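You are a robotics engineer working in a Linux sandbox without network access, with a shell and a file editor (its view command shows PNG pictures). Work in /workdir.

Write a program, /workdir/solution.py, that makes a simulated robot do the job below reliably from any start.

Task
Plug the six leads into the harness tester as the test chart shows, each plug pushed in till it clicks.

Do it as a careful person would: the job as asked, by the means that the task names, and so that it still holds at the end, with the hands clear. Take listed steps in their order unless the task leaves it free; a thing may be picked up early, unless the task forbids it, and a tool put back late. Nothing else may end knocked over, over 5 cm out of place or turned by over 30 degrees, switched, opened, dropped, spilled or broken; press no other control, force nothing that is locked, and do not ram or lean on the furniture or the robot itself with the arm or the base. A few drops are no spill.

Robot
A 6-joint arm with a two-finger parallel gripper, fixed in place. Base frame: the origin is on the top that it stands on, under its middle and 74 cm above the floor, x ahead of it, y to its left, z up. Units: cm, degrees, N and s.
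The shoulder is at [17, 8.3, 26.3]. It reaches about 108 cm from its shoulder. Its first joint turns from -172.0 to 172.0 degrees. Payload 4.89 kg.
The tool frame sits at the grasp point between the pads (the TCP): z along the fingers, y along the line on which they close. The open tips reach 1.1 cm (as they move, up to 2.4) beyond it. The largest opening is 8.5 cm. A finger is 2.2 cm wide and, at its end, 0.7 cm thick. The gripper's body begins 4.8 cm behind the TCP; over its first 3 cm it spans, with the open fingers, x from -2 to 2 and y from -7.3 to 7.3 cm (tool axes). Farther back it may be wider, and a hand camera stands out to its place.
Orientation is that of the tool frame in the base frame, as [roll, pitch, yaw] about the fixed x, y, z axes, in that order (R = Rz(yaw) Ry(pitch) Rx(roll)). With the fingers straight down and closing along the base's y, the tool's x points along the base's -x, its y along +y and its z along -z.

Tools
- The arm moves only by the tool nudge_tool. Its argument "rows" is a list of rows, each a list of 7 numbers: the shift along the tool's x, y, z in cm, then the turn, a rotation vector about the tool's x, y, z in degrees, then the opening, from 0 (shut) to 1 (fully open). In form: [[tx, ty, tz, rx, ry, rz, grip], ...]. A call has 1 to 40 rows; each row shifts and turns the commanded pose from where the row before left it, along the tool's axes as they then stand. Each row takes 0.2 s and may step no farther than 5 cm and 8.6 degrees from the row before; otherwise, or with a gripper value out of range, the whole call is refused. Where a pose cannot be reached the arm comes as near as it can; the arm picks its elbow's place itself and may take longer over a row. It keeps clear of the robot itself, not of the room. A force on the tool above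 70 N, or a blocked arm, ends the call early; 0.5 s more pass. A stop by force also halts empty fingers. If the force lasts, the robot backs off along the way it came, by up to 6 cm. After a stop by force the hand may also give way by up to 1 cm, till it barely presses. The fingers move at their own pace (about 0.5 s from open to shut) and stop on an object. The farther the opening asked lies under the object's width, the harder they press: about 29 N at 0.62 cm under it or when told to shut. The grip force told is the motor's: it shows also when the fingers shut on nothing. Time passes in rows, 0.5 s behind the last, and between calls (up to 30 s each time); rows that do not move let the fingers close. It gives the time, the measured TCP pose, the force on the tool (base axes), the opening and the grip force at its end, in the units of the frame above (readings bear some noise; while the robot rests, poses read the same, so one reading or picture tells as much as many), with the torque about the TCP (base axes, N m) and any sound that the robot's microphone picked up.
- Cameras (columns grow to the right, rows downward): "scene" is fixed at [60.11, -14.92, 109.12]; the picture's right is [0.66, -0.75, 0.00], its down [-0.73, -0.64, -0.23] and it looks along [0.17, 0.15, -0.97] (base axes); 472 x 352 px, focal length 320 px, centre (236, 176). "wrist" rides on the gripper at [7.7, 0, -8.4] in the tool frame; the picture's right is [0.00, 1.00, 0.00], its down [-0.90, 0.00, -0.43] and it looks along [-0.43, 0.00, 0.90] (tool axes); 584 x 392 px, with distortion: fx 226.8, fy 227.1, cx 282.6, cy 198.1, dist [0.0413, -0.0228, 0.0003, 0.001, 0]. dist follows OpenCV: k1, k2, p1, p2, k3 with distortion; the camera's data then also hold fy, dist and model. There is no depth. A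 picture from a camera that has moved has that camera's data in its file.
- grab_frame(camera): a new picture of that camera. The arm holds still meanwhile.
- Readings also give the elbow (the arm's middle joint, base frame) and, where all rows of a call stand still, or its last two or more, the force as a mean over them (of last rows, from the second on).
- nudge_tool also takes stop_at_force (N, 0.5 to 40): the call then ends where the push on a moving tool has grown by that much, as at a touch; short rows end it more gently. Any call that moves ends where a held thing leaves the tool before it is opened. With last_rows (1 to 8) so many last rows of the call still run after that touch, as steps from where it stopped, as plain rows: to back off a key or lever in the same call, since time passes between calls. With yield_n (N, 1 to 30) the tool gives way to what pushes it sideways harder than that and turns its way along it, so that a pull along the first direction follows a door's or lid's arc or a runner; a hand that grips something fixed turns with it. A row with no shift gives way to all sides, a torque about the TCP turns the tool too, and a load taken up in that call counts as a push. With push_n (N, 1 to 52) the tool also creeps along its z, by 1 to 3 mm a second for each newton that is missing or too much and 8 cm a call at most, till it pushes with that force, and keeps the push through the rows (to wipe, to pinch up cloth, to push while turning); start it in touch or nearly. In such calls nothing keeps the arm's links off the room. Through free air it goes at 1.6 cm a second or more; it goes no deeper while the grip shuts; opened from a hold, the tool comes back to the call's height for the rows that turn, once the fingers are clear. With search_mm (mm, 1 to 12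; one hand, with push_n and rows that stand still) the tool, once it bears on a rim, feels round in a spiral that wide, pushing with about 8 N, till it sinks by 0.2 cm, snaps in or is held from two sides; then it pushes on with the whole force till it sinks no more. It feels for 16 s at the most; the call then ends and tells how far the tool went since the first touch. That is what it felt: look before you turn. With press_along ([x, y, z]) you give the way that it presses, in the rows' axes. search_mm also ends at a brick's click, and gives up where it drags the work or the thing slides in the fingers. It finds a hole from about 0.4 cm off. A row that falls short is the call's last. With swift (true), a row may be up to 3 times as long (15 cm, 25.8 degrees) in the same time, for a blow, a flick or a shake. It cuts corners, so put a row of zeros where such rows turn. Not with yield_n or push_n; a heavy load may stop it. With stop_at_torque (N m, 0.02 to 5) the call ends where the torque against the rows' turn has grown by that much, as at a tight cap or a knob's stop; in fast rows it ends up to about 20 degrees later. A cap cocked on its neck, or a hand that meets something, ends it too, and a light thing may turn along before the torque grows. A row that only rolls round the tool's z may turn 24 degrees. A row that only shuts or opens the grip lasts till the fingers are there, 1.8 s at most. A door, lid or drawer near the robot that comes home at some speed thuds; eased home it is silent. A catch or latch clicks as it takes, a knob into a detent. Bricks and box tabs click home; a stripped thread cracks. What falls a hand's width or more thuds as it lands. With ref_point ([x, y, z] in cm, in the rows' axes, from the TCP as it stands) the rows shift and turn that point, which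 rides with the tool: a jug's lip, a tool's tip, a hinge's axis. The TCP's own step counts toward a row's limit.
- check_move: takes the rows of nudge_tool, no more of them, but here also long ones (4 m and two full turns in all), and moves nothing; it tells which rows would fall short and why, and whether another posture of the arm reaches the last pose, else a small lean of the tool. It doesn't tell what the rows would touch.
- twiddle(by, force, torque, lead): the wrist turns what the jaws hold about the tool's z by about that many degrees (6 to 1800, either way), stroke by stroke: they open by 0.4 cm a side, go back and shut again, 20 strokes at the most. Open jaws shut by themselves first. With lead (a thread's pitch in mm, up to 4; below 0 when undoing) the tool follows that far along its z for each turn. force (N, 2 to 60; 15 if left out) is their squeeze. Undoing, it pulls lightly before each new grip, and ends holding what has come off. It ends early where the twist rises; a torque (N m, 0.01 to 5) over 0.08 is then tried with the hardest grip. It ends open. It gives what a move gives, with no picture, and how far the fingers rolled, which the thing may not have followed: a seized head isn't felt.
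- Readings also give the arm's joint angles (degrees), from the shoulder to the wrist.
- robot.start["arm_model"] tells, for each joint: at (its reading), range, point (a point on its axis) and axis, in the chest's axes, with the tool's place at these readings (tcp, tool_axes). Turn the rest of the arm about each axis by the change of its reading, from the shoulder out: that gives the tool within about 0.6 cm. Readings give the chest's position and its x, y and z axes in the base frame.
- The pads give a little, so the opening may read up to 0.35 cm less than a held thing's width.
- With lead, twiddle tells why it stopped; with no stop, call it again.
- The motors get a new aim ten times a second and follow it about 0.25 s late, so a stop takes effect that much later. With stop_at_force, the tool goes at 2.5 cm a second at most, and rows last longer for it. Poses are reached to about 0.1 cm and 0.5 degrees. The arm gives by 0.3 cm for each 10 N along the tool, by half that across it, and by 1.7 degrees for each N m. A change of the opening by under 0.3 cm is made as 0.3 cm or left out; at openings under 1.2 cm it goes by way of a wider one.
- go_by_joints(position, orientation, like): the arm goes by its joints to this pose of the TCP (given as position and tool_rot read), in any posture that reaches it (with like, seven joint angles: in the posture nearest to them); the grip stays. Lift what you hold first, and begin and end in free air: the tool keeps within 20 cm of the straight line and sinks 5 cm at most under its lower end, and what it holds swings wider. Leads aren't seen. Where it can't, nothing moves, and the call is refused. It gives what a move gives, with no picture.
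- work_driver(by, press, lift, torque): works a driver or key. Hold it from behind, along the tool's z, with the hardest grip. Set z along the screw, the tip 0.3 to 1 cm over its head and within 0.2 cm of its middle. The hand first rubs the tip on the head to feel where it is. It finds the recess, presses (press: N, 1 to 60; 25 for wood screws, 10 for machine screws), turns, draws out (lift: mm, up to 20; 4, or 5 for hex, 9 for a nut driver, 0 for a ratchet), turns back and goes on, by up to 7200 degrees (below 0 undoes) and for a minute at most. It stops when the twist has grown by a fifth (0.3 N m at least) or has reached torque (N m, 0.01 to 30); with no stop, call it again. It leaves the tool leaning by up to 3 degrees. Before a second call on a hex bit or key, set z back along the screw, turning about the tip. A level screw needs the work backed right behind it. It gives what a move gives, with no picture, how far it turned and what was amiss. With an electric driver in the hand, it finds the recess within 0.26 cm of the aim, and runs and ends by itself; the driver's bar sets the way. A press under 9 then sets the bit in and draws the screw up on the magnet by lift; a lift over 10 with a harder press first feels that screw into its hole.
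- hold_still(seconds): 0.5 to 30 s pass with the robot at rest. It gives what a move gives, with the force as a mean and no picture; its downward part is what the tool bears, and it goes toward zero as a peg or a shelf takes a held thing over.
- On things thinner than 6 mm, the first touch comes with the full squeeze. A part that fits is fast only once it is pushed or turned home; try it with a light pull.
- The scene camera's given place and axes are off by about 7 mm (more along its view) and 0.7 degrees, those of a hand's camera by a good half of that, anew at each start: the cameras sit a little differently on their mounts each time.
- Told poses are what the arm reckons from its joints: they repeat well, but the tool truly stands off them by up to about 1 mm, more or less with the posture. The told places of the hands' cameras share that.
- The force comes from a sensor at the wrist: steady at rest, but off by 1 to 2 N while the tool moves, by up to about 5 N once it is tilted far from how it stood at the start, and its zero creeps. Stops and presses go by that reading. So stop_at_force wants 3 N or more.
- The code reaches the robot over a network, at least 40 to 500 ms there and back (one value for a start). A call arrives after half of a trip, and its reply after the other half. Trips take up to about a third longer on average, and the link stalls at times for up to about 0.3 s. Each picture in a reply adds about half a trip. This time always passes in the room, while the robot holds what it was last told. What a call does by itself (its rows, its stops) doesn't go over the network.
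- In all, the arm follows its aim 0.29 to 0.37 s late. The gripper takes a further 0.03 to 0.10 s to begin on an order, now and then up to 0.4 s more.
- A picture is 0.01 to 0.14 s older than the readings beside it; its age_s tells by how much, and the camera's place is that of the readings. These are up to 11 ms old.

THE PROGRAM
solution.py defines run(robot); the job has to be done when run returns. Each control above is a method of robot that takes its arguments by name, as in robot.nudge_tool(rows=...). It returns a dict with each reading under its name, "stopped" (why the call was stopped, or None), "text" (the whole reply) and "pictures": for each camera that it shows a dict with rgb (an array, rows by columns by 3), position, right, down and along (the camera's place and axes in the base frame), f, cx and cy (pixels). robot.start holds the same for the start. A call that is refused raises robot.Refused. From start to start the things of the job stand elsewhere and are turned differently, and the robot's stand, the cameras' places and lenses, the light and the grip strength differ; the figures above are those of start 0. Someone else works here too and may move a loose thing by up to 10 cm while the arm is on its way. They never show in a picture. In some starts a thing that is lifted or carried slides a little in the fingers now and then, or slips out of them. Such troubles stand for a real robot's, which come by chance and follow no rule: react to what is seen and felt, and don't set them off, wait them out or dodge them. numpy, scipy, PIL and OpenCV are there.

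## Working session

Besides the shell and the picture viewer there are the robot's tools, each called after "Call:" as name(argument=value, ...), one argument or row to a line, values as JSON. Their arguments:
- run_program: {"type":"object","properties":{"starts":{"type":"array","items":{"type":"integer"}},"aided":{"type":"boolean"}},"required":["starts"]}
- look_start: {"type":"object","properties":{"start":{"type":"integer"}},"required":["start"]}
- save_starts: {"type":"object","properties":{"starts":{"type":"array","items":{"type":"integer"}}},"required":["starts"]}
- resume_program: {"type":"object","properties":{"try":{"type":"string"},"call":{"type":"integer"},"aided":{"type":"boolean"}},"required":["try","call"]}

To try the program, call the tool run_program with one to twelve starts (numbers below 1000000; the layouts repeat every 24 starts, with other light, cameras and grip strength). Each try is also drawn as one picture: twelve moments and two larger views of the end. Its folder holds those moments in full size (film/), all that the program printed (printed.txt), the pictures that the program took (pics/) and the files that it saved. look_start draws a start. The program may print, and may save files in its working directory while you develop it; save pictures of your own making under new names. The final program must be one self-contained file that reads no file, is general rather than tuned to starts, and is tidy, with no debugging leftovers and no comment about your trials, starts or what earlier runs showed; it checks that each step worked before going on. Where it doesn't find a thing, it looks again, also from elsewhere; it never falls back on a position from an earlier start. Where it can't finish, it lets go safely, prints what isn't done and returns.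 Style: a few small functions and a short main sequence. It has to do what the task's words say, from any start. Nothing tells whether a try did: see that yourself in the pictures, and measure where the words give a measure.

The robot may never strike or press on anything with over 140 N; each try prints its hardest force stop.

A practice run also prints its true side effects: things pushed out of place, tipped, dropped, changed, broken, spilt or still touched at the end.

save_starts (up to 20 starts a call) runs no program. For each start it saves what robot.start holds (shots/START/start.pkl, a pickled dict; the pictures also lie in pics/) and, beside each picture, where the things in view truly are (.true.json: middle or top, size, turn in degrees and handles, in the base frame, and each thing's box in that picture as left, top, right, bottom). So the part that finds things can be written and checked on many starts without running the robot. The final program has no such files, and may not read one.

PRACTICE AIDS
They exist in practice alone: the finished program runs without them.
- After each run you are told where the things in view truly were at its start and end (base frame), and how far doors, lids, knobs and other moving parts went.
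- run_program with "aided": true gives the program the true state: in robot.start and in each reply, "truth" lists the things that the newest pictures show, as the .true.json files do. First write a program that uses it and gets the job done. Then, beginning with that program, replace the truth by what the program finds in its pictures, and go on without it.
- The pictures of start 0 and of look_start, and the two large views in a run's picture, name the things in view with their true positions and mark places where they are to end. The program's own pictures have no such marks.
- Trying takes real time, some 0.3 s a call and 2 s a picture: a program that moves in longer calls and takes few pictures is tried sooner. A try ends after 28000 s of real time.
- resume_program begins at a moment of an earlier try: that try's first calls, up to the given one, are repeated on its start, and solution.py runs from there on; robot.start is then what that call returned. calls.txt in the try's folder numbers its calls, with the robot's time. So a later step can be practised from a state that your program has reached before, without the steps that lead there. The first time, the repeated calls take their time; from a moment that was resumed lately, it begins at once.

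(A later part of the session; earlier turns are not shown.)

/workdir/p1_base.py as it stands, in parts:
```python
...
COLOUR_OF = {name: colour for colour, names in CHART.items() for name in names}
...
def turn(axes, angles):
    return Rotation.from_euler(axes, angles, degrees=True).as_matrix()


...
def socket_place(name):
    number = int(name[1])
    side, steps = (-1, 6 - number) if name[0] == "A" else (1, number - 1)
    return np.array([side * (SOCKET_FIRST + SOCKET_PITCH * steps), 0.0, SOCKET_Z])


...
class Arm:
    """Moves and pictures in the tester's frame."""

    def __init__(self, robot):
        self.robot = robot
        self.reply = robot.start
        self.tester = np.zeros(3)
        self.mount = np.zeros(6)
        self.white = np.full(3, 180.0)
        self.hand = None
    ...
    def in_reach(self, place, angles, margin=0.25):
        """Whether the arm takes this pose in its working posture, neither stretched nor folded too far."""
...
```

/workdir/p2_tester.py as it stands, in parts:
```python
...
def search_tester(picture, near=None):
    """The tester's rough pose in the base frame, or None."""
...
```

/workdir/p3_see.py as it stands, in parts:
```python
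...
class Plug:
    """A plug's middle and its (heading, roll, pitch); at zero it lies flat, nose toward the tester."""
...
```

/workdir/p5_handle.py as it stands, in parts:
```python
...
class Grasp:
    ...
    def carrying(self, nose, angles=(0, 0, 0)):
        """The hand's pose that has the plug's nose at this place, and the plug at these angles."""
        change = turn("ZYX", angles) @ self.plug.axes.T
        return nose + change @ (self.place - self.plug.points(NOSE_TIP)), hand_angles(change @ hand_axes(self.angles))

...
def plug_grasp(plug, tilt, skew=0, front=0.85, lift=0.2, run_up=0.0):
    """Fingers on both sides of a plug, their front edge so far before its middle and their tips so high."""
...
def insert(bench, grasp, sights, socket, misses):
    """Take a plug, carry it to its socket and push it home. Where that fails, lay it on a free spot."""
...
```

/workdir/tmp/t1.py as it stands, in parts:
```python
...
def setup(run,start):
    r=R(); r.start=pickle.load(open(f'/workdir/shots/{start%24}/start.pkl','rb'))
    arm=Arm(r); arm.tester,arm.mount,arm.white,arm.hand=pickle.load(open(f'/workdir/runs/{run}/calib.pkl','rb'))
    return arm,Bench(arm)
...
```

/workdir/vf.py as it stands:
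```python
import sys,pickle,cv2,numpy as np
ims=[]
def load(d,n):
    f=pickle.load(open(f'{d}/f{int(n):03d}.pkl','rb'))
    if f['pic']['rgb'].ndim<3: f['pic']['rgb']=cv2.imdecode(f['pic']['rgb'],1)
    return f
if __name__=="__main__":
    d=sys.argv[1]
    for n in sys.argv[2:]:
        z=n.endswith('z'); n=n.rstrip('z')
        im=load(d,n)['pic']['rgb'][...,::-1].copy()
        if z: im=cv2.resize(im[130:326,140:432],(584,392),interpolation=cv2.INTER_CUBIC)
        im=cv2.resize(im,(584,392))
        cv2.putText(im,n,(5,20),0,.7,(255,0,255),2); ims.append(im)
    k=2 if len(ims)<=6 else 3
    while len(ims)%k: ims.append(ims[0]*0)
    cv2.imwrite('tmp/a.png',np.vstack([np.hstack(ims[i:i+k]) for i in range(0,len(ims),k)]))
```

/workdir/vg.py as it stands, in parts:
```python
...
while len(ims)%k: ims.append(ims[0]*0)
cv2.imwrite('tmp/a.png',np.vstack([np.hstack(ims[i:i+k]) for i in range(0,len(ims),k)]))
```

```bash
cd /workdir && cat old/p5_handle_v3.py | sed -n 1,420p; ls old runs
```

```text
# ---------------------------------------------------------------- gripping

@dataclass
class Grasp:
    """A pose of the hand with its opening, and the plug that it takes. With a run-up it comes low, from the front."""
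    place: np.ndarray
    angles: np.ndarray
    opening: float
    plug: Plug
    run_up: float = 0.0
    cost: float = 0.0

    @property
    def pose(self):
        return self.place, self.angles

    def way_in(self):
        entry = self.place + self.run_up * turn("z", self.plug.angles[0])[:, 1]
        along = hand_axes(self.angles)[:, 2]
        return [(entry + height * along / along[2], self.angles) for height in (APPROACH, 4.0, 0.0)] + [self.pose]

    def carrying(self, nose, angles=(0, 0, 0)):
        """The hand's pose that has the plug's nose at this place, and the plug at these angles."""
        change = turn("ZYX", angles) @ self.plug.axes.T
        return nose + change @ (self.place - self.plug.points(NOSE_TIP)), hand_angles(change @ hand_axes(self.angles))

    def carried(self, place, angles):
        """The plug, when the hand is at this pose."""
        change = hand_axes(angles) @ hand_axes(self.angles).T
        return Plug(self.plug.colour, place + change @ (self.plug.place - self.place),
                    Rotation.from_matrix(change @ self.plug.axes).as_euler("ZYX", degrees=True))

    def finger_clutter(self, sights, inner, place):
        """How much lies at the tips and beside the fingers at some place, from a distance off the middle outward."""
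        return np.array([clutter(sights, place + both_sides(lattice(
            ((-1.3, 1.3), (inner, self.opening / 2 + 0.85), depths), (9, 4, 5))) @ hand_axes(self.angles).T)
            for depths in ((1.2, TIP - 0.1), (-2.4, 0.6))])


def plug_grasp(plug, roll=0, tilt=20, skew=0, front=0.85, lift=0.2, run_up=0.0):
    """Fingers on both sides of a plug, their front edge so far before its middle and their tips so high."""
    plug = replace(plug, angles=plug.angles + [skew, 0, 0])
    axes = hand_axes((0, roll, tilt))
    opening = round(2.75 + 0.04 * abs(skew), 2)
    tips = corners(((-PAD_HALF, PAD_HALF), (-opening / 2 - 0.5, opening / 2 + 0.5), (TIP, TIP))) @ axes.T
    place = np.array([0, front - tips[:, 1].max(), lift - LYING_Z - tips[:, 2].min()])
    place[0] = -(place @ axes[:, 1]) / axes[0, 1]
    return Grasp(plug.points(place), hand_angles(plug.axes @ axes), opening, plug, run_up)


def leanings(bench, plug, socket):
    """The (roll, tilt) of the grasps that reach a socket with a plug. For a far socket the hand leans outward."""
    deep = socket_place(socket) + [0, SEATED_Y + 0.8, 0] + NOSE_TIP
    for roll in (0, -9, 9):
        found = [(roll, tilt) for tilt in ((22, 32, 10, 42) if roll == 0 else (10, 15))
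                 if bench.arm.in_reach(*plug_grasp(plug, roll, tilt).carrying(deep))]
        if found:
            return found
    raise Trouble(f"{socket} is out of reach")


def way_to_socket(bench, grasp, socket):
    """The poses that lift a plug and bring it before its socket, or None where the arm cannot follow."""
    mouth = socket_place(socket)
    first = len(bench.open_sockets(grasp.plug.colour)) == 2
    for inward, lane in ((0, -14), (2, -12), (4, -8)) if first else ((1, -7), (3, -7)):
        way = [raised(grasp.pose, CARRY_Z - grasp.plug.place[2]),
               grasp.carrying(np.array([mouth[0] - inward * np.sign(mouth[0]), lane, CARRY_Z])),
               grasp.carrying(mouth + [0, -3.2, 1.2])]
        if bench.is_open_way([grasp.pose] + way, 2.0, ignore_seated=True):
            return way
    return None


def plan_grasp(bench, plug, sights, socket):
    """The best grasp in which a loose plug can go into its socket, or None."""
    options = []
    for (roll, tilt), skew, (front, lift), run_up in itertools.product(
            leanings(bench, plug, socket), (0, -14, 14), ((0.85, 0.2), (0.85, 0.5), (0.3, 0.2), (0.3, 0.5)), (0, 2, 4, 6)):
        if run_up and (tilt > 22 or skew or front < 0.5):
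            continue
        grasp = plug_grasp(plug, roll, tilt, skew, front, lift, run_up)
        inner = 1.25 + 0.02 * abs(skew)
        grasp.cost = (0.003 * abs(tilt - (10 if run_up else 24)) + (0.018 + 0.002 * abs(roll)) * abs(skew)
                      + 0.1 * (0.85 - front) + 0.15 * (lift - 0.2) + bench.chance.uniform(0, 0.03)
                      + grasp.finger_clutter(sights, inner, grasp.way_in()[2][0]) @ [3, 5])
        if run_up:
            grasp.cost += 0.15 + 0.02 * run_up + grasp.finger_clutter(sights, inner, grasp.place) @ [0.4, 1.5]
        options.append(grasp)
    return next((grasp for grasp in sorted(options, key=lambda grasp: grasp.cost)
                 if bench.can_take(grasp) and way_to_socket(bench, grasp, socket)), None)


def take(bench, grasp):
    """Come down on a grasp and shut the fingers; gives the width of what they hold."""
    arm = bench.arm
    over, near, entry, _ = grasp.way_in()
    bench.travel(over, grasp.opening)
    arm.move(near)
    if not arm.move(entry, step=0.5, force=6):
        if arm.pose()[0][2] > entry[0][2] + 0.4:
            raise Trouble("the fingers came down on something")
        arm.shift(0.12 * UP)
    if grasp.run_up and not arm.shift(grasp.place - entry[0], step=0.4, force=5):
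        raise Trouble("the fingers ran into something")
    return arm.grip(0.0)


def let_go(bench, opening=2.8):
    """Open the fingers a little and draw them out, up and away from the tester."""
    arm = bench.arm
    if arm.opening == 0:
        arm.grip(opening if arm.reply["grip_width"] < 2.3 else arm.reply["grip_width"] + 0.8)
    place, angles = arm.pose()
    if place[2] < SAFE_Z:
        along = hand_axes(angles)[:, 2]
        out = place + 2.5 * along / along[2], angles
        ways = [out, raised(out, max(SAFE_Z + 1 - out[0][2], 1))], [raised((place, angles), SAFE_Z + 1 - place[2])]
        arm.move(*ways[not arm.in_reach(*ways[0][-1])], step=1.0, force=15)


# ---------------------------------------------------------------- moving a plug to a better spot

def free_spots(bench, plug, sights, socket):
    """Poses to which a plug can be swung on its cable, with room to be gripped there; the best come first."""
    anchors = [socket_place(name) + [0, -4, 0] for name in CHART[plug.colour] if name in bench.seated]
    room = lattice(((-2.8, 2.8), (-4.5, 2.5), (-0.5, 1.7)), (12, 15, 2))
    spots = []
    for across, along in itertools.product(np.arange(-15.0, 16.0, 2.5), np.arange(-20.0, 11.0, 2.5)):
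        place = (plug.place + turn("z", plug.angles[0]) @ [across, along, 0]) * [1, 1, 0] + LYING_Z * UP
        spot = Plug(plug.colour, place, np.array([wrap(plug.angles[0] - np.degrees(np.arctan(across / 14))), 0, 0]))
        slack = all(np.linalg.norm(place - anchor) < CABLE_LENGTH - 4 for anchor in anchors)
        if slack and -27 < place[1] < -7 and abs(place[0]) < 38 and np.hypot(across, along) > 3:
            points = spot.points(room)
            unseen = 1 - np.max([sight.shows("shown", points) for sight in sights], axis=0).mean()
            spots.append((6 * clutter(sights, points, plug.colour) + 0.7 * unseen + 0.015 * np.hypot(across, along)
                          + 0.002 * abs(spot.angles[0]) + 0.012 * abs(place[1] + 19) + bench.chance.uniform(0, 0.1), spot))
    roll, tilt = leanings(bench, plug, socket)[0]
    return ((cost, spot) for cost, spot in sorted(spots, key=lambda option: option[0])
            if bench.can_take(plug_grasp(spot, roll, tilt)))


def cable_grasps(bench, plug, sights):
    """Pinches on the cable behind a plug; those near the plug, on this cable alone and with room come first."""
    flat = Plug(plug.colour, plug.place * [1, 1, 0] + LYING_Z * UP, plug.angles * [1, 0, 0])
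    options = []
    for step, (point, heading, seen) in enumerate(trace_cable(sights, plug, 18)):
        others = clutter(sights, point + lattice(((-0.6, 0.6), (-1.5, 1.5), (0, 0.3)), (5, 11, 2)) @ turn("z", heading).T, plug.colour)
        for side, skew, tilt in itertools.product((0, 180), (0, -25, 25), (5, 25, 45)) if seen > 0.6 else ():
            angles = np.array([wrap(heading + side + skew), 0.0, tilt])
            axes = hand_axes(angles)
            lowest = point * [1, 1, 0] + turn("z", angles[0]) @ [0, -PAD_HALF * (1 - tilt / 60), 0.06]
            grasp = Grasp(lowest - TIP * axes[:, 2] + PAD_HALF * axes[:, 0], angles, 1.6 + 0.03 * abs(skew), flat)
            if bench.is_free(*grasp.pose, grasp.opening):
                grasp.cost = (0.025 * abs(step - 1.5) + 0.003 * tilt + 0.005 * abs(skew) + 0.0005 * abs(angles[0]) + 2 * others
                              + grasp.finger_clutter(sights, 0.5 + 0.02 * abs(skew), grasp.place) @ [4, 8]
                              + bench.chance.uniform(0, 0.1))
                options.append(grasp)
    return (grasp for grasp in sorted(options, key=lambda grasp: grasp.cost) if bench.can_take(grasp))


def swept_clutter(grasp, path, sights):
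    """How much lies in the way of the fingertips and of the plug, as a pinch follows a path."""
    plug_points = lattice(((-0.9, 0.9), (-2.5, 2.2), (-0.2, 1.0)), (3, 6, 2))
    tip_points = lattice(((-1.1, 1.1), (-0.9, 0.9), (0, TIP)), (3, 3, 3))
    total = 0.0
    for start, end in zip([grasp.pose] + path, path):
        length = np.linalg.norm(end[0] - start[0])
        poses = [np.split(pose, 2) for pose in np.linspace(np.concatenate(start), np.concatenate(end), int(length) + 2)[1:]]
        points = np.vstack([np.vstack([grasp.carried(*pose).points(plug_points), pose[0] + tip_points @ hand_axes(pose[1]).T])
                            for pose in poses])
        total += length * clutter(sights, points, grasp.plug.colour)
    return total


def plan_pull(bench, plug, sights, socket):
    """A pinch on a plug's cable and the path that lifts or draws the plug to a free spot, or None."""
    spots = list(itertools.islice(free_spots(bench, plug, sights, socket), 16))
    options = []
    for grasp in itertools.islice(cable_grasps(bench, plug, sights), 6):
        rod = (grasp.place - plug.place) * [1, 1, 0]
        for (cost, spot), lift in itertools.product(spots, (0.7, 4.0) if np.linalg.norm(rod) < 8 else (0.7,)):
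            end = grasp.carrying(spot.points(NOSE_TIP), spot.angles)
            path = [raised(grasp.pose, lift), raised(end, lift), raised(end, 0.3)]
            shoved = max(-(spot.place - plug.place) @ rod / np.linalg.norm(rod), 0) * (lift < 1)
            options.append((grasp.cost + cost + 0.1 * shoved + 0.6 * swept_clutter(grasp, path[:2], sights), grasp, path, spot))
    for cost, grasp, path, spot in sorted(options, key=lambda option: option[0]):
        if bench.is_open_way(path, grasp.opening):
            log("pull", plug.colour, round(cost, 2), round(grasp.cost, 2), grasp.place.round(1), grasp.angles.round(), "lift", round(path[0][0][2] - grasp.place[2], 1), "to", spot.place.round(1), spot.angles.round())
            return grasp, path, spot
    return None


def pull_free(bench, plug, sights, socket):
    """Move an awkward plug by its cable to where it can be gripped; says whether a way was found."""
    behind = plug.points([0, -8, 0])
    middle = np.array([0.85 * behind[0], (behind[1] - 20) / 2, 26.0])
    plan = plan_pull(bench, plug, sights + [bench.look_from(middle + [side, 0, 0]) for side in (-5, 5)], socket)
    if plan is None:
        return False
    grasp, path, spot = plan
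    width = take(bench, grasp)
    log("pinch", width)
    if not 0.12 < width < 0.55:
        raise Trouble(f"the {plug.colour} cable was not pinched alone")
    if not bench.arm.move(*path, step=0.4, force=4):
        log("pull stopped", feel(bench.arm))
        bench.arm.shift((path[-1][0] - bench.arm.pose()[0]) * UP, step=0.4, force=4)
    let_go(bench, 1.6)
    bench.last_seen[plug.colour] = spot.place
    return True


def lay_down(bench, grasp, spots, roll=0):
    """Lay a held plug on the first of these spots that the hand gets to."""
    arm = bench.arm
    place, angles = arm.pose()
    if grasp.carried(place, angles).points(NOSE_TIP)[1] > -2.5 and place[2] > SOCKET_Z:
        arm.shift([0, -3, 0], step=0.5, force=25)
    for spot in spots:
        start, end = arm.pose(), grasp.carrying(spot.points(NOSE_TIP) + (0.2 + abs(roll) / 30) * UP, spot.angles + [0, roll, 0])
        path = [raised(start, max(CARRY_Z - grasp.carried(*start).place[2], 0)), raised(end, CARRY_Z - spot.place[2]), end]
        if arm.reply["grip_width"] > 1 and bench.is_open_way([start] + path, 2.0, ignore_seated=True):
            log("lay down", spot.place.round(1), spot.angles.round(), roll)
            if arm.move(*path[:2], step=1.0, force=6):
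                arm.move(end, step=0.5, force=5)
                bench.last_seen[spot.colour] = spot.place
                return
    if arm.reply["grip_width"] > 1 and grasp.carried(*arm.pose()).place[1] < -7:
        arm.shift((grasp.place - arm.pose()[0]) * UP, step=0.5, force=4)


# ---------------------------------------------------------------- plugging in

def check_hold(bench, grasp):
    """The grasp, corrected by how far the picture shows the plug to have slid along its length."""
    arm = bench.arm
    view, plug = arm.look(), grasp.carried(*arm.pose())
    window = np.zeros(view.picture["rgb"].shape[:2], np.uint8)
    for box in (((-0.8, 0.8), (-2.6, 1.6), (0.6, 0.8)), ((-1.6, 1.6), (1.5, 3.4), (0.6, 0.8))):
        cv2.fillConvexPoly(window, cv2.convexHull(view.pixels(plug.points(corners(box))).round().astype(np.int32)), 1)
    fitted = fit_plug([Sight(view, arm.white, window == 0)], plug, ("along",))
    slid = (fitted.place - plug.place) @ plug.axes[:, 1]
    log("hold", arm.reply["grip_width"], "slid", round(slid, 2), round(fitted.match, 2), truth_near(bench, plug))
    if fitted.match < 0.3 or not -0.7 < slid < 1.0:
        raise Trouble(f"the {plug.colour} plug is not in its place between the fingers")
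    return replace(grasp, plug=replace(grasp.plug, place=grasp.plug.points([0, slid, 0])))


def press(bench, grasp, socket):
    """Push a held plug on from where it is, and wiggle it where it sticks; says whether it clicked."""
    arm = bench.arm
    for angles in WIGGLES:
        heard, nose = len(arm.sounds), grasp.carried(*arm.pose()).points(NOSE_TIP)
        arm.move(grasp.carrying(nose, angles), grasp.carrying(nose * [1, 0, 1] + [0, 2.3, 0], angles), step=0.15, force=22)
        nose = grasp.carried(*arm.pose()).points(NOSE_TIP)
        log("push", socket, angles, (nose - socket_place(socket)).round(2), arm.reply["grip_width"], arm.sounds[heard:], bool(arm.reply["stopped"]))
        if arm.sounds[heard:][-1:] == ["snap"]:
            bench.seated.add(socket)
            return True
        if arm.reply["grip_width"] < 1.5:
            raise Trouble(f"the plug slipped from the fingers at {socket}")
        if nose[1] < 0.25:
            break
    return False


def push_home(bench, grasp, socket):
    """Set a held plug before its socket and push it in till it clicks; where it does not enter, aim a little beside."""
    arm = bench.arm
    for x, z in AIMS:
        nose = grasp.carried(*arm.pose()).points(NOSE_TIP)
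        out = [grasp.carrying(nose * [1, 0, 1] + [0, -0.7, 0])] if nose[1] > -0.7 else []
        arm.move(*out, grasp.carrying(socket_place(socket) + [x, -0.7, z]), step=0.5, force=25 if out else 10)
        if press(bench, grasp, socket):
            return
    raise Trouble(f"the plug did not click into {socket}")


def insert(bench, grasp, sights, socket, misses):
    """Take a plug, carry it to its socket and push it home. Where that fails, lay it on a free spot."""
    arm, plug = bench.arm, grasp.plug
    width = take(bench, grasp)
    log("grasp", grasp.angles.round(1), grasp.opening, "run-up", grasp.run_up, round(grasp.cost, 2), width)
    square = 2.02 if abs(grasp.carrying(UP)[1][1]) > 4 else 1.9
    is_square = abs(width - square) < 0.085 + 0.03 * misses
    if not 1.45 < width < 2.5 or not is_square and not misses:
        raise Trouble(f"the {plug.colour} plug is not square in the fingers")
    grasp = check_hold(bench, grasp)
    try:
        if not is_square:
            raise Trouble(f"the {plug.colour} plug lies on its side or edge")
        way = way_to_socket(bench, grasp, socket)
        if not way or not arm.move(*way, step=1.0, force=6):
            log(feel(arm), arm.reply["stopped"])
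            raise Trouble(f"the {plug.colour} lead was caught or dropped on the way")
        grasp = check_hold(bench, grasp)
        push_home(bench, grasp, socket)
    except Trouble as trouble:
        log("failed", trouble)
        spots = [spot for _, spot in itertools.islice(free_spots(bench, plug, sights, socket), 2)]
        lay_down(bench, grasp, spots + [plug], bench.chance.choice((-35, 35)) if width < 1.78 else 0)
        raise
    let_go(bench)


def choose_end(plugs, sockets):
    """The left plug belongs in the A socket; of two loose plugs, the one that spreads the lead more goes first."""
    if len(sockets) == 1 or len(plugs) == 1:
        return [(plugs[0], min(sockets, key=lambda name: abs(socket_place(name)[0] - plugs[0].place[0])))]
    right = sum(plug.axes[:, 0] for plug in plugs) + [0.3, 0, 0]
    left, right = sorted(plugs, key=lambda plug: plug.place @ right)
    spreads = [abs(socket_place(name)[0] - other.place[0]) for name, other in zip(sockets, (right, left))]
    return [(left, sockets[0]), (right, sockets[1])][::1 if spreads[0] > spreads[1] else -1]


def plug_in(bench, colour, tries=9):
    """Get one more plug of a lead into its socket, freeing it first where it is awkward; says whether it went."""
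    pulls = misses = 0
    for attempt in range(tries):
        seated, socket = len(bench.seated), None
        try:
            ends = choose_end(bench.find(colour), bench.open_sockets(colour))
            plug, socket = ends[attempt // 4 % len(ends)]
            plug, sights = bench.inspect(plug)
            grasp = plan_grasp(bench, plug, sights, socket)
            log("plug", colour, socket, plug.place.round(2), plug.angles.round(1), round(plug.match, 2), grasp and round(grasp.cost, 2), truth_near(bench, plug))
            awkward = grasp is None or grasp.cost > 0.6 + 0.4 * pulls or misses > 2 * pulls + 1
            pulls += awkward
            if not awkward or not pull_free(bench, plug, sights, socket) and grasp:
                insert(bench, grasp, sights, socket, misses)
        except Trouble as trouble:
            log("TROUBLE", trouble)
            print(f"Trouble: {trouble}.")
            misses += 1
            let_go(bench)
            bench.go_home()
            check_sockets(bench, bench.open_sockets(colour))
        if "pop" in bench.arm.sounds:
            check_sockets(bench, COLOUR_OF)
        if len(bench.seated) > seated or not bench.open_sockets(colour):
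            return True
    return False


def reseat(bench, socket, gap):
    """Grip a plug that sticks in its socket short of its seat, and push it home."""
    plug = Plug(COLOUR_OF[socket], socket_place(socket) + [0, SEATED_Y - gap, 0], np.zeros(3))
    grasps = (plug_grasp(plug, *leaning) for leaning in leanings(bench, plug, socket))
    grasp = next((grasp for grasp in grasps if bench.can_take(grasp, ignore_seated=True)), None)
    if grasp is None or not 1.75 < take(bench, grasp) < 2.2:
        raise Trouble(f"the plug in {socket} could not be gripped")
    log("reseat", socket, bench.arm.reply["grip_width"])
    try:
        if not press(bench, grasp, socket):
            push_home(bench, grasp, socket)
    except Trouble:
        lay_down(bench, grasp, [Plug(plug.colour, np.array([0.6 * plug.place[0], -21, LYING_Z]), np.zeros(3))])
        raise


def check_sockets(bench, names):
    """Look at some sockets, and seat again the plugs that stick in them short of the click; says whether all was well."""
    gaps = bench.look_at_sockets(names)
    doubtful = [name for name in names if name not in bench.seated or gaps.get(name, np.inf) > 0.26]
    bench.seated -= set(doubtful) - set(gaps)
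    for name in [name for name in doubtful if name in gaps]:
        bench.seated.discard(name)
        try:
            reseat(bench, name, gaps[name])
        except Trouble as trouble:
            log("TROUBLE", trouble)
            print(f"Trouble: {trouble}.")
        let_go(bench)
    bench.arm.sounds.clear()
    return not doubtful


def hides(colour, plug):
    """How much a lead, once it hangs between its sockets, would be in the way of a loose plug."""
    left, right = (socket_place(name)[0] for name in CHART[colour])
    x = np.linspace(left, right, 41)
    y = -4 - 0.43 * np.sqrt(CABLE_LENGTH ** 2 - (right - left) ** 2) * (1 - abs(np.linspace(-1, 1, 41)) ** 1.5)
    inside = left < plug.place[0] < right and plug.place[1] > np.interp(plug.place[0], x, y)
    return max(np.clip(1.6 - np.hypot(x - plug.place[0], y - plug.place[1]).min() / 3, 0, 1), 0.8 * inside)


def next_lead(bench, colours):
    """The first lead of the order that takes the upper ones first and hangs the fewest over loose plugs."""
    found, sights = bench.survey(colours)
    above = {colour: set().union(*(lying_on(sights, plug) for plug in plugs)) for colour, plugs in found.items()}
    cost = {(early, late): 1.5 * (late in above[early]) + sum(hides(early, plug) for plug in found[late])
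            for early in found for late in found}
    log({colour: ([(*p.place[:2].round().astype(int).tolist(), round(p.angles[0])) for p in plugs], *above[colour]) for colour, plugs in found.items()})
    return min(itertools.permutations(found), key=lambda order: sum(cost[pair] for pair in itertools.combinations(order, 2)))[0]


old:
main_a.py
main_a_v5.py
p1_base.py
p2_tester.py
p3_see.py
p4_bench.py
p5_handle.py
p5_handle_v3.py
p5_handle_v4.py
p5_handle_v5.py

runs:
002_start1
004_start0
005_start0
006_start0
007_start0
008_start0
009_start0
010_start19
010_start8
011_start10
011_start15
011_start17
011_start21
011_start4
011_start9
012_start0
013_start10
013_start19
013_start8
014_start19
015_start8
016_start10
016_start8
017_start1
017_start19
017_start2
017_start3
018_start2
019_start2
020_start2
020_start3
020_start4
020_start5
021_start2
022_start2
023_start2
023_start3
023_start4
024_start3
025_start3
026_start3
027_start3
```

View /workdir/start0/pics/000_scene.png

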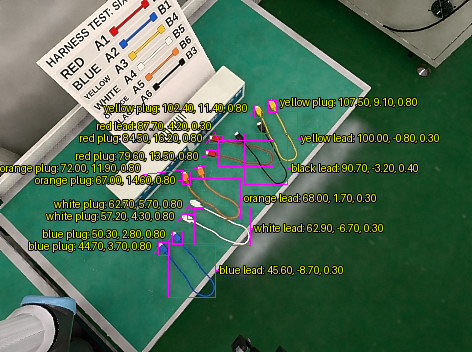

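```bash
cd /workdir && cat tmp/t1.py | head -40; cat data.py | head -40; ls shots/0 shots/0/pics; python - <<'E'
import json,glob
f=sorted(glob.glob('/workdir/shots/0/pics/*scene*.true.json'))[0]
print(open(f).read()[:2500])
E
```

```text
import sys,pickle
sys.path.insert(0,'/workdir')
exec(''.join(open(f'/workdir/{p}.py').read() for p in 'p1_base p2_tester p3_see p4_bench p5_handle'.split()))
from vf import load
np.set_printoptions(suppress=True,linewidth=200)
log=lambda *a: print(*a)
truth_near=lambda *a:''
class R: pass
def setup(run,start):
    r=R(); r.start=pickle.load(open(f'/workdir/shots/{start%24}/start.pkl','rb'))
    arm=Arm(r); arm.tester,arm.mount,arm.white,arm.hand=pickle.load(open(f'/workdir/runs/{run}/calib.pkl','rb'))
    return arm,Bench(arm)
def sight(bench,run,n):
    f=load('/workdir/runs/'+run,n); a=bench.arm; bench.seated=set(f['seated'])
    return Sight(View.of(f['pic'],a.tester,a.mount),a.white,a.hand,bench.seated)
import glob,pickle,numpy as np
def frames(d):
    import cv2
    fs=[pickle.load(open(f,'rb')) for f in sorted(glob.glob(d+'/f*.pkl'))]
    for f in fs:
        if f['pic']['rgb'].ndim<3: f['pic']['rgb']=cv2.imdecode(f['pic']['rgb'],1)
    return fs
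def frames_old(d):
    return [pickle.load(open(f,'rb')) for f in sorted(glob.glob(d+'/f*.pkl'))]
def truth_plugs(fr):
    t=fr['tester']; c,s=np.cos(np.radians(t[2])),np.sin(np.radians(t[2])); out=[]
    for x in fr['truth'] or []:
        if x['name'].endswith('plug'):
            d=np.array(x['centre'])-[t[0],t[1],0]
            out.append((x['name'].split()[0],np.array([c*d[0]+s*d[1],-s*d[0]+c*d[1],d[2]]),(x['yaw']-t[2]+180)%360-180,x['tilt'],x.get('foot_top_z')))
    return out
shots/0:
pics
start.pkl

shots/0/pics:
000_scene.json
000_scene.png
000_scene.true.json
000_wrist.json
000_wrist.png
000_wrist.true.json
{"time_s": 0.0, "things": [{"name": "red lead", "centre": [87.7, 4.2, 0.3], "corners": [[93.3, -2.1, 0.2], [85.5, 14.3, 0.8], [80.5, 11.7, 0.8], [90.1, -4.0, 0.2]], "top_z": 0.8, "box": [218, 140, 273, 166]}, {"name": "red plug", "centre": [79.6, 13.5, 0.8], "size": [1.9, 1.6, 4.6], "yaw": 27.0, "tilt": 90, "foot_top_z": [0.0, 1.6], "box": [205, 150, 219, 157]}, {"name": "red plug", "centre": [84.5, 16.2, 0.8], "size": [1.9, 1.6, 4.6], "yaw": 28.0, "tilt": 90, "foot_top_z": [0.0, 1.6], "box": [209, 135, 222, 143]}, {"name": "blue lead", "centre": [45.6, -8.7, 0.3], "corners": [[49.9, 0.7, 0.8], [44.4, 1.6, 0.8], [42.6, -16.3, 0.2], [46.5, -16.9, 0.2]], "top_z": 0.8, "box": [168, 243, 215, 297]}, {"name": "blue plug", "centre": [44.7, 3.7, 0.8], "size": [1.9, 1.6, 4.6], "yaw": -9.0, "tilt": 90, "foot_top_z": [0.0, 1.6], "box": [158, 242, 169, 255]}, {"name": "blue plug", "centre": [50.3, 2.8, 0.8], "size": [1.9, 1.6, 4.6], "yaw": -9.0, "tilt": 90, "foot_top_z": [0.0, 1.6], "box": [172, 231, 182, 244]}, {"name": "yellow lead", "centre": [100.0, -0.8, 0.3], "corners": [[106.7, 7.1, 0.8], [101.6, 9.5, 0.8], [94.6, -7.1, 0.2], [98.3, -9.3, 0.2]], "top_z": 0.8, "box":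 [261, 111, 297, 161]}, {"name": "yellow plug", "centre": [102.4, 11.4, 0.8], "size": [1.9, 1.6, 4.6], "yaw": -24.0, "tilt": 90, "foot_top_z": [0.0, 1.6], "box": [254, 105, 263, 117]}, {"name": "yellow plug", "centre": [107.5, 9.1, 0.8], "size": [1.9, 1.6, 4.6], "yaw": -24.0, "tilt": 90, "foot_top_z": [0.0, 1.6], "box": [268, 100, 276, 112]}, {"name": "white lead", "centre": [62.9, -6.7, 0.3], "corners": [[67.0, -13.8, 0.2], [63.2, 3.7, 0.8], [57.8, 2.3, 0.8], [63.2, -15.1, 0.2]], "top_z": 0.8, "box": [194, 207, 250, 245]}, {"name": "white plug", "centre": [57.2, 4.3, 0.8], "size": [1.9, 1.6, 4.6], "yaw": 14.0, "tilt": 90, "foot_top_z": [0.0, 1.6], "box": [181, 214, 195, 223]}, {"name": "white plug", "centre": [62.7, 5.7, 0.8], "size": [1.9, 1.6, 4.6], "yaw": 14.0, "tilt": 90, "foot_top_z": [0.0, 1.6], "box": [189, 199, 203, 208]}, {"name": "orange lead", "centre": [68.0, 1.7, 0.3], "corners": [[70.5, -6.8, 0.2], [71.0, 10.1, 0.8], [66.0, 12.7, 0.8], [67.4, -6.8, 0.2]], "top_z": 0.8, "box": [187, 178, 240, 219]}, {"name": "orange plug", "centre": [67.0, 14.6, 0.8], "size": [1.9, 1.6, 4.6], "yaw": -28.0, "tilt": 90, "foot_top_z": [0.0, 1.6], "box": [182, 171, 190, 184]}, {"name": "orange plug", "centre": [72.0, 11.9, 0.8], "size": [1.9, 1.6, 4.6], "yaw": -28.0, "tilt": 90, "foot_top_z": [0.0, 1.6], "
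```

```bash
cd /workdir && cat > tmp/lay.py <<'E'
import json,glob,pickle,numpy as np,cv2,sys
sys.path.insert(0,'/workdir')
exec(''.join(open(f'/workdir/{p}.py').read() for p in 'p1_base p2_tester'.split()))
col={'red':(0,0,220),'blue':(220,60,0),'yellow':(0,220,230),'white':(255,255,255),'orange':(0,130,255),'black':(0,0,0)}
ims=[]
S=5
for s in range(24):
    st=pickle.load(open(f'shots/{s}/start.pkl','rb'))
    t=search_tester(st['pictures']['scene'])
    th=json.load(open(f'shots/{s}/pics/000_scene.true.json'))['things']
    im=np.full((42*S,96*S,3),(110,140,70),np.uint8)
    def P(p):
        q=turn('z',-t[2])@(np.array([p[0],p[1],0])-[t[0],t[1],0]); return (int((q[0]+48)*S),int((4-q[1])*S))
    cv2.rectangle(im,(20*S,0),(76*S,4*S),(200,200,200),-1)
    for n,c in COLOUR_OF.items():
        x=socket_place(n)[0]; cv2.circle(im,(int((x+48)*S),2*S),6,col[c],-1)
    for x in th:
        c=x['name'].split()[0]
        if x['name'].endswith(' lead') and 'corners' in x:
            pts=np.array([P(p) for p in x['corners']]); cv2.polylines(im,[cv2.convexHull(pts)],True,col[c],1)
        if x['name'].endswith(' plug') and 'yaw' in x:
            cv2.circle(im,P(x['centre']),6,col[c],-1)
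    cv2.putText(im,str(s),(3,18),0,.6,(255,0,255),2)
    ims.append(im)
cv2.imwrite('tmp/a.png',np.vstack([np.hstack(ims[i:i+4]) for i in range(0,24,4)]))
E
python tmp/lay.py
```

```text
(no output)
```

View /workdir/tmp/a.png

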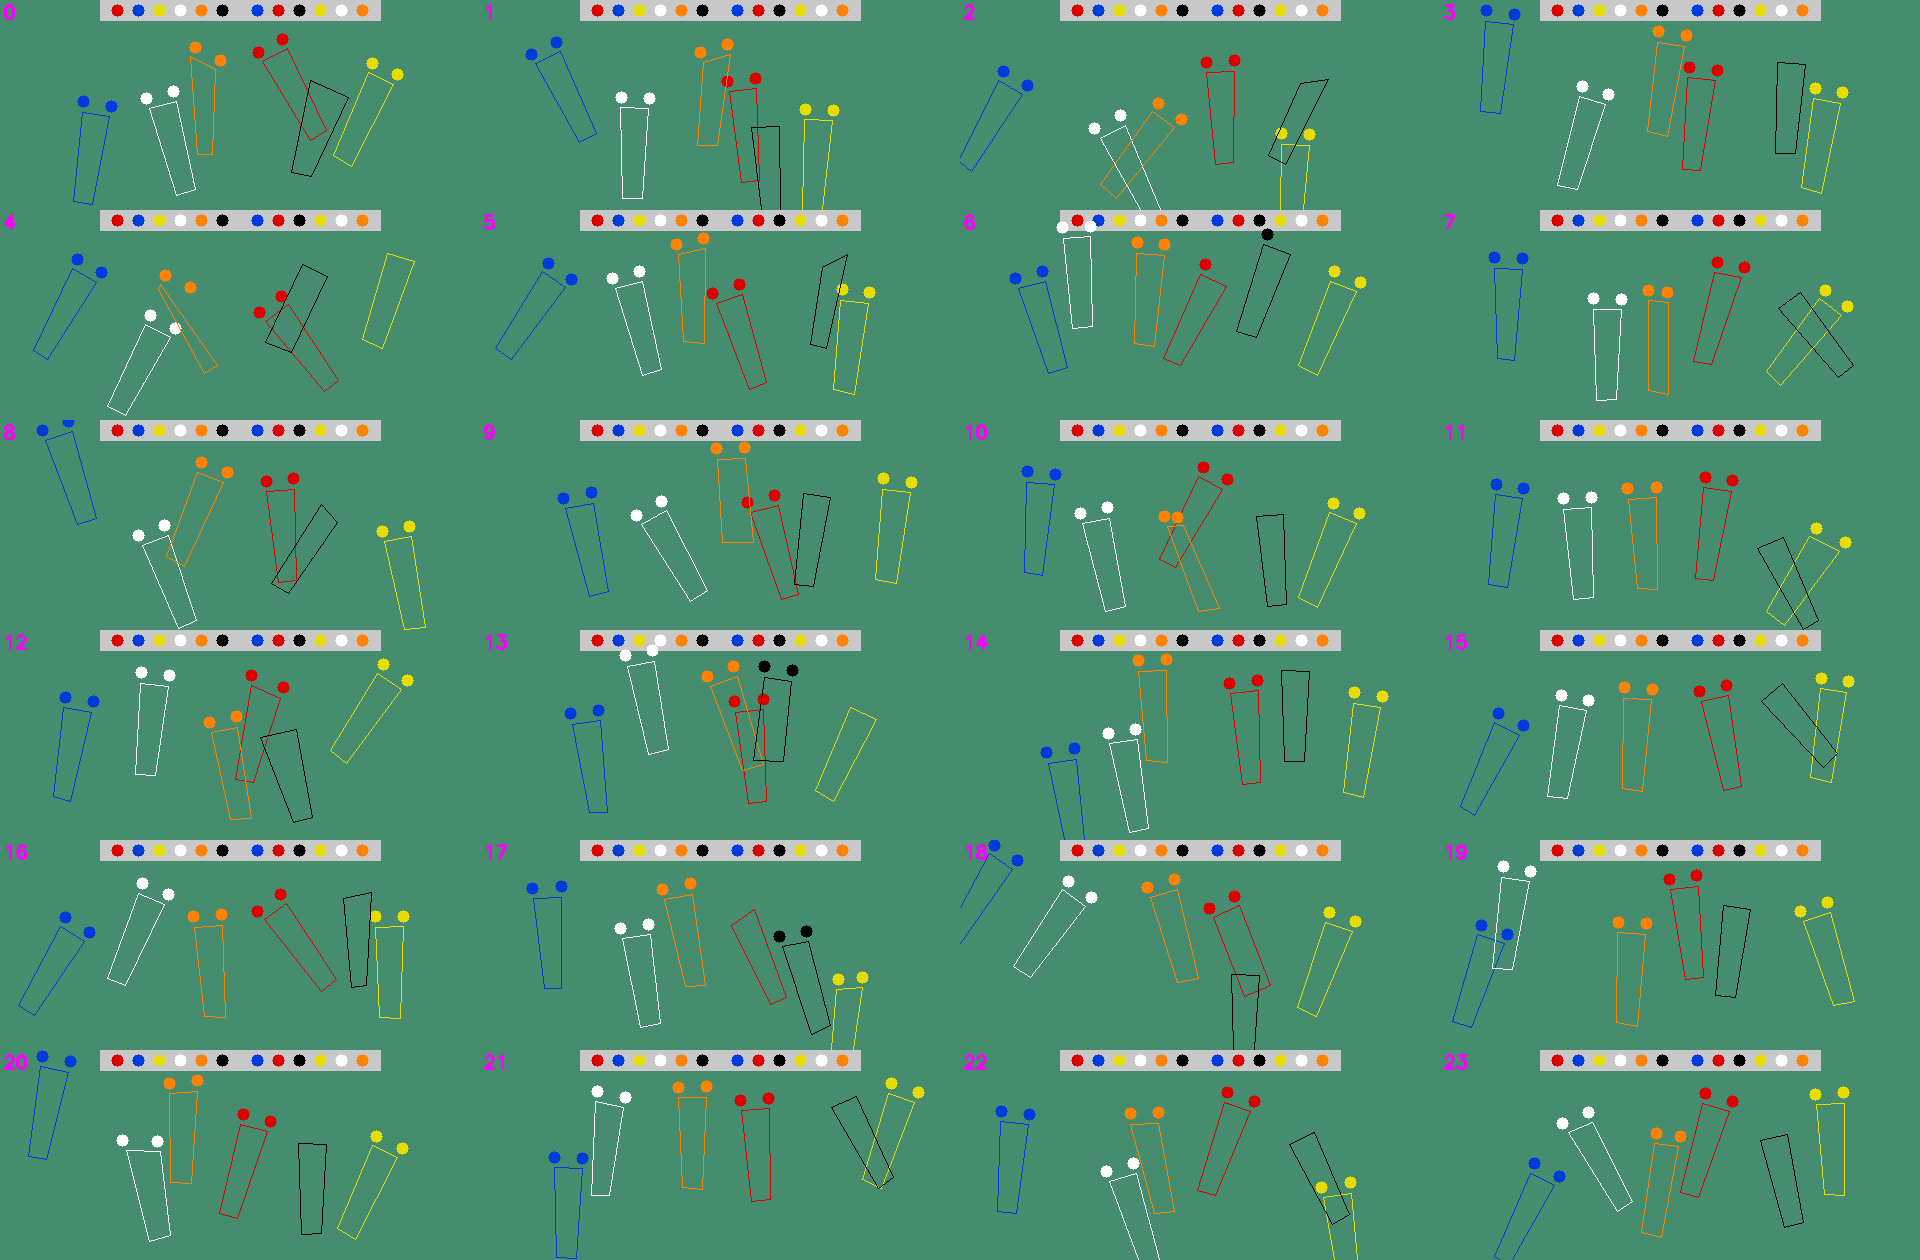

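```bash
cd /workdir && for r in 015_start8 016_start10 016_start8 017_start1 017_start19 017_start2 017_start3 020_start2 020_start3 020_start4 020_start5; do echo "== $r $(tail -1 runs/$r/log.txt | cut -c1-90)"; grep -h 'TROUBLE\|pop' runs/$r/log.txt | sed 's/^\[[^]]*\] *//; s/\(red\|blue\|yellow\|white\|orange\|black\) //' | cut -c1-70 | sort | uniq -c | sort -rn | head -6; done
cat > tmp/t9.py <<'E'
exec(open('/workdir/tmp/t1.py').read())
for run,s in (('023_start3',3),('020_start5',5),('017_start1',1),('020_start2',2),('020_start4',4),('017_start19',19),('016_start8',8),('016_start10',10)):
    arm,b=setup(run,s)
    plug=Plug('orange',np.array([0,-12,.8]),np.zeros(3))
    out=[]
    for sock in ('B6','B5','A1'):
      for share in (0,0.12):
        row=[]
        for tilt in (10,22,32,40,46,52,58):
            g=plug_grasp(plug,tilt)
            a=next((a for a in np.arange(0,12,.1) for sd in (-1,1) if arm.in_reach(*g.carrying(socket_place(sock)+[0,.6,0],sd*a*np.array([1,share,0])),margin=.15)),None)
            row.append(a and round(float(a),1))
        if any(row): out.append((sock,share,row))
    print(run,arm.tester.round(1),out)
E
python tmp/t9.py
```

```text
== 015_start8 [c45 f13 t163 w102] plug [  5.84 -20.9    1.06] [-87.8   0.   -2.2] 0.79 TRUE d[-0.09 -0.0
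== 016_start10 [c523 f131 t1027 w729] SEATED 10 ['B5', 'B6']
     16 ['heard: pop']
      1 TROUBLE the plug is not square in the fingers
      1 TROUBLE the plug did not click into B6
== 016_start8 [c604 f131 t1155 w803] SEATED 12 []
     21 ['heard: pop']
      1 TROUBLE the plug is not square in the fingers
== 017_start1 [c480 f150 t948 w745] SEATED 12 []
      2 TROUBLE the plug lies on its side or edge
      2 TROUBLE the plug is not square in the fingers
      1 TROUBLE the plug did not click into B6
== 017_start19 [c384 f124 t849 w632] SEATED 12 []
      1 TROUBLE the lead was caught or dropped on the way
== 017_start2 [c1511 f603 t2936 w1926] SEATED 11 ['red in A1']
     12 TROUBLE the plug is no longer there
      4 TROUBLE the plug did not click into B6
      2 ['heard: pop']
      2 TROUBLE the lead was caught or dropped on the way
      2 TROUBLE the cable was not pinched alone
      1 TROUBLE the plug lies on its side or edge
== 017_start3 [c622 f190 t1236 w904] SEATED 12 []
      4 ['heard: pop']
      2 TROUBLE the plug is not square in the fingers
      2 TROUBLE the plug is not in its place between the fingers
      1 TROUBLE the plug lies on its side or edge
      1 TROUBLE the plug did not click into B1
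      1 TROUBLE the lead was caught or dropped on the way
== 020_start2 [c3309 f1234 t6513 w4519] SEATED 10 ['red in B2', 'black in A6']
     12 ['heard: pop']
      9 TROUBLE the plug is not square in the fingers
      7 TROUBLE the plug is no longer there
      7 TROUBLE the fingers came down on something
      5 TROUBLE the fingers ran into something
      2 TROUBLE the plug is not in its place between the fingers
== 020_start3 [c2313 f1047 t3498 w1906] SEATED 10 ['orange in B6', 'black in A6']
     72 TROUBLE no loose plug was found
      2 TROUBLE the lead was caught on the way
      1 caught p[11.66 -7.03  8.34] a[-0.3 -0.1 22.1] F[ 0.6  0.5 -0.4] T[-0.0
      1 ['heard: pop']
      1 TROUBLE the fingers ran into something
== 020_start4 [c1917 f815 t3210 w1980] SEATED 11 ['orange in B6']
      5 TROUBLE the plug in B6 could not be gripped
      4 TROUBLE the plug is not square in the fingers
      1 caught p[ 1.62 -7.85  7.34] a[ 8.2 -0.2 50.1] F[-1.2  0.8  0.4] T[-0.2
      1 ['heard: pop']
      1 TROUBLE the plug lies on its side or edge
      1 TROUBLE the plug did not click into B1
== 020_start5 [c495 f147 t1058 w630] SEATED 12 []
      1 TROUBLE the plug lies on its side or edge
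      1 TROUBLE the plug is not in its place between the fingers
      1 TROUBLE the plug did not click into B6
      1 TROUBLE the lead was caught on the way
      1 TROUBLE the cable was not pinched alone
023_start3 [76.  19.5 -0. ] [('B6', 0, [None, 11.3, 7.4, 6.1, 5.6, 5.5, 5.7]), ('B6', 0.12, [None, 9.1, 6.4, 5.4, 5.1, 5.1, 5.3])]
020_start5 [75.9 19.5 -0. ] [('B6', 0, [None, 10.5, 6.8, 5.6, 5.2, 5.2, 5.4]), ('B6', 0.12, [None, 8.5, 5.9, 5.0, 4.7, 4.7, 5.0])]
017_start1 [76.2 19.5  0. ] [('B6', 0, [None, 11.8, 7.8, 6.4, 6.0, 5.9, 6.0]), ('B6', 0.12, [None, 9.6, 6.7, 5.7, 5.4, 5.4, 5.6])]
020_start2 [76.1 19.6 -0.1] [('B6', 0, [None, 11.4, 7.5, 6.1, 5.7, 5.6, 5.7]), ('B6', 0.12, [None, 9.2, 6.4, 5.4, 5.1, 5.1, 5.4])]
020_start4 [75.9 19.5 -0.1] [('B6', 0, [None, 10.6, 6.9, 5.7, 5.3, 5.2, 5.4]), ('B6', 0.12, [None, 8.6, 6.0, 5.0, 4.8, 4.8, 5.1])]
017_start19 [15.4 51.  90.1] []
016_start8 [ 45.5 -23.7 135.1] []
016_start10 [76.1 19.4 -0. ] [('B6', 0, [None, 11.4, 7.5, 6.2, 5.7, 5.6, 5.8]), ('B6', 0.12, [None, 9.2, 6.5, 5.5, 5.2, 5.2, 5.4])]
```

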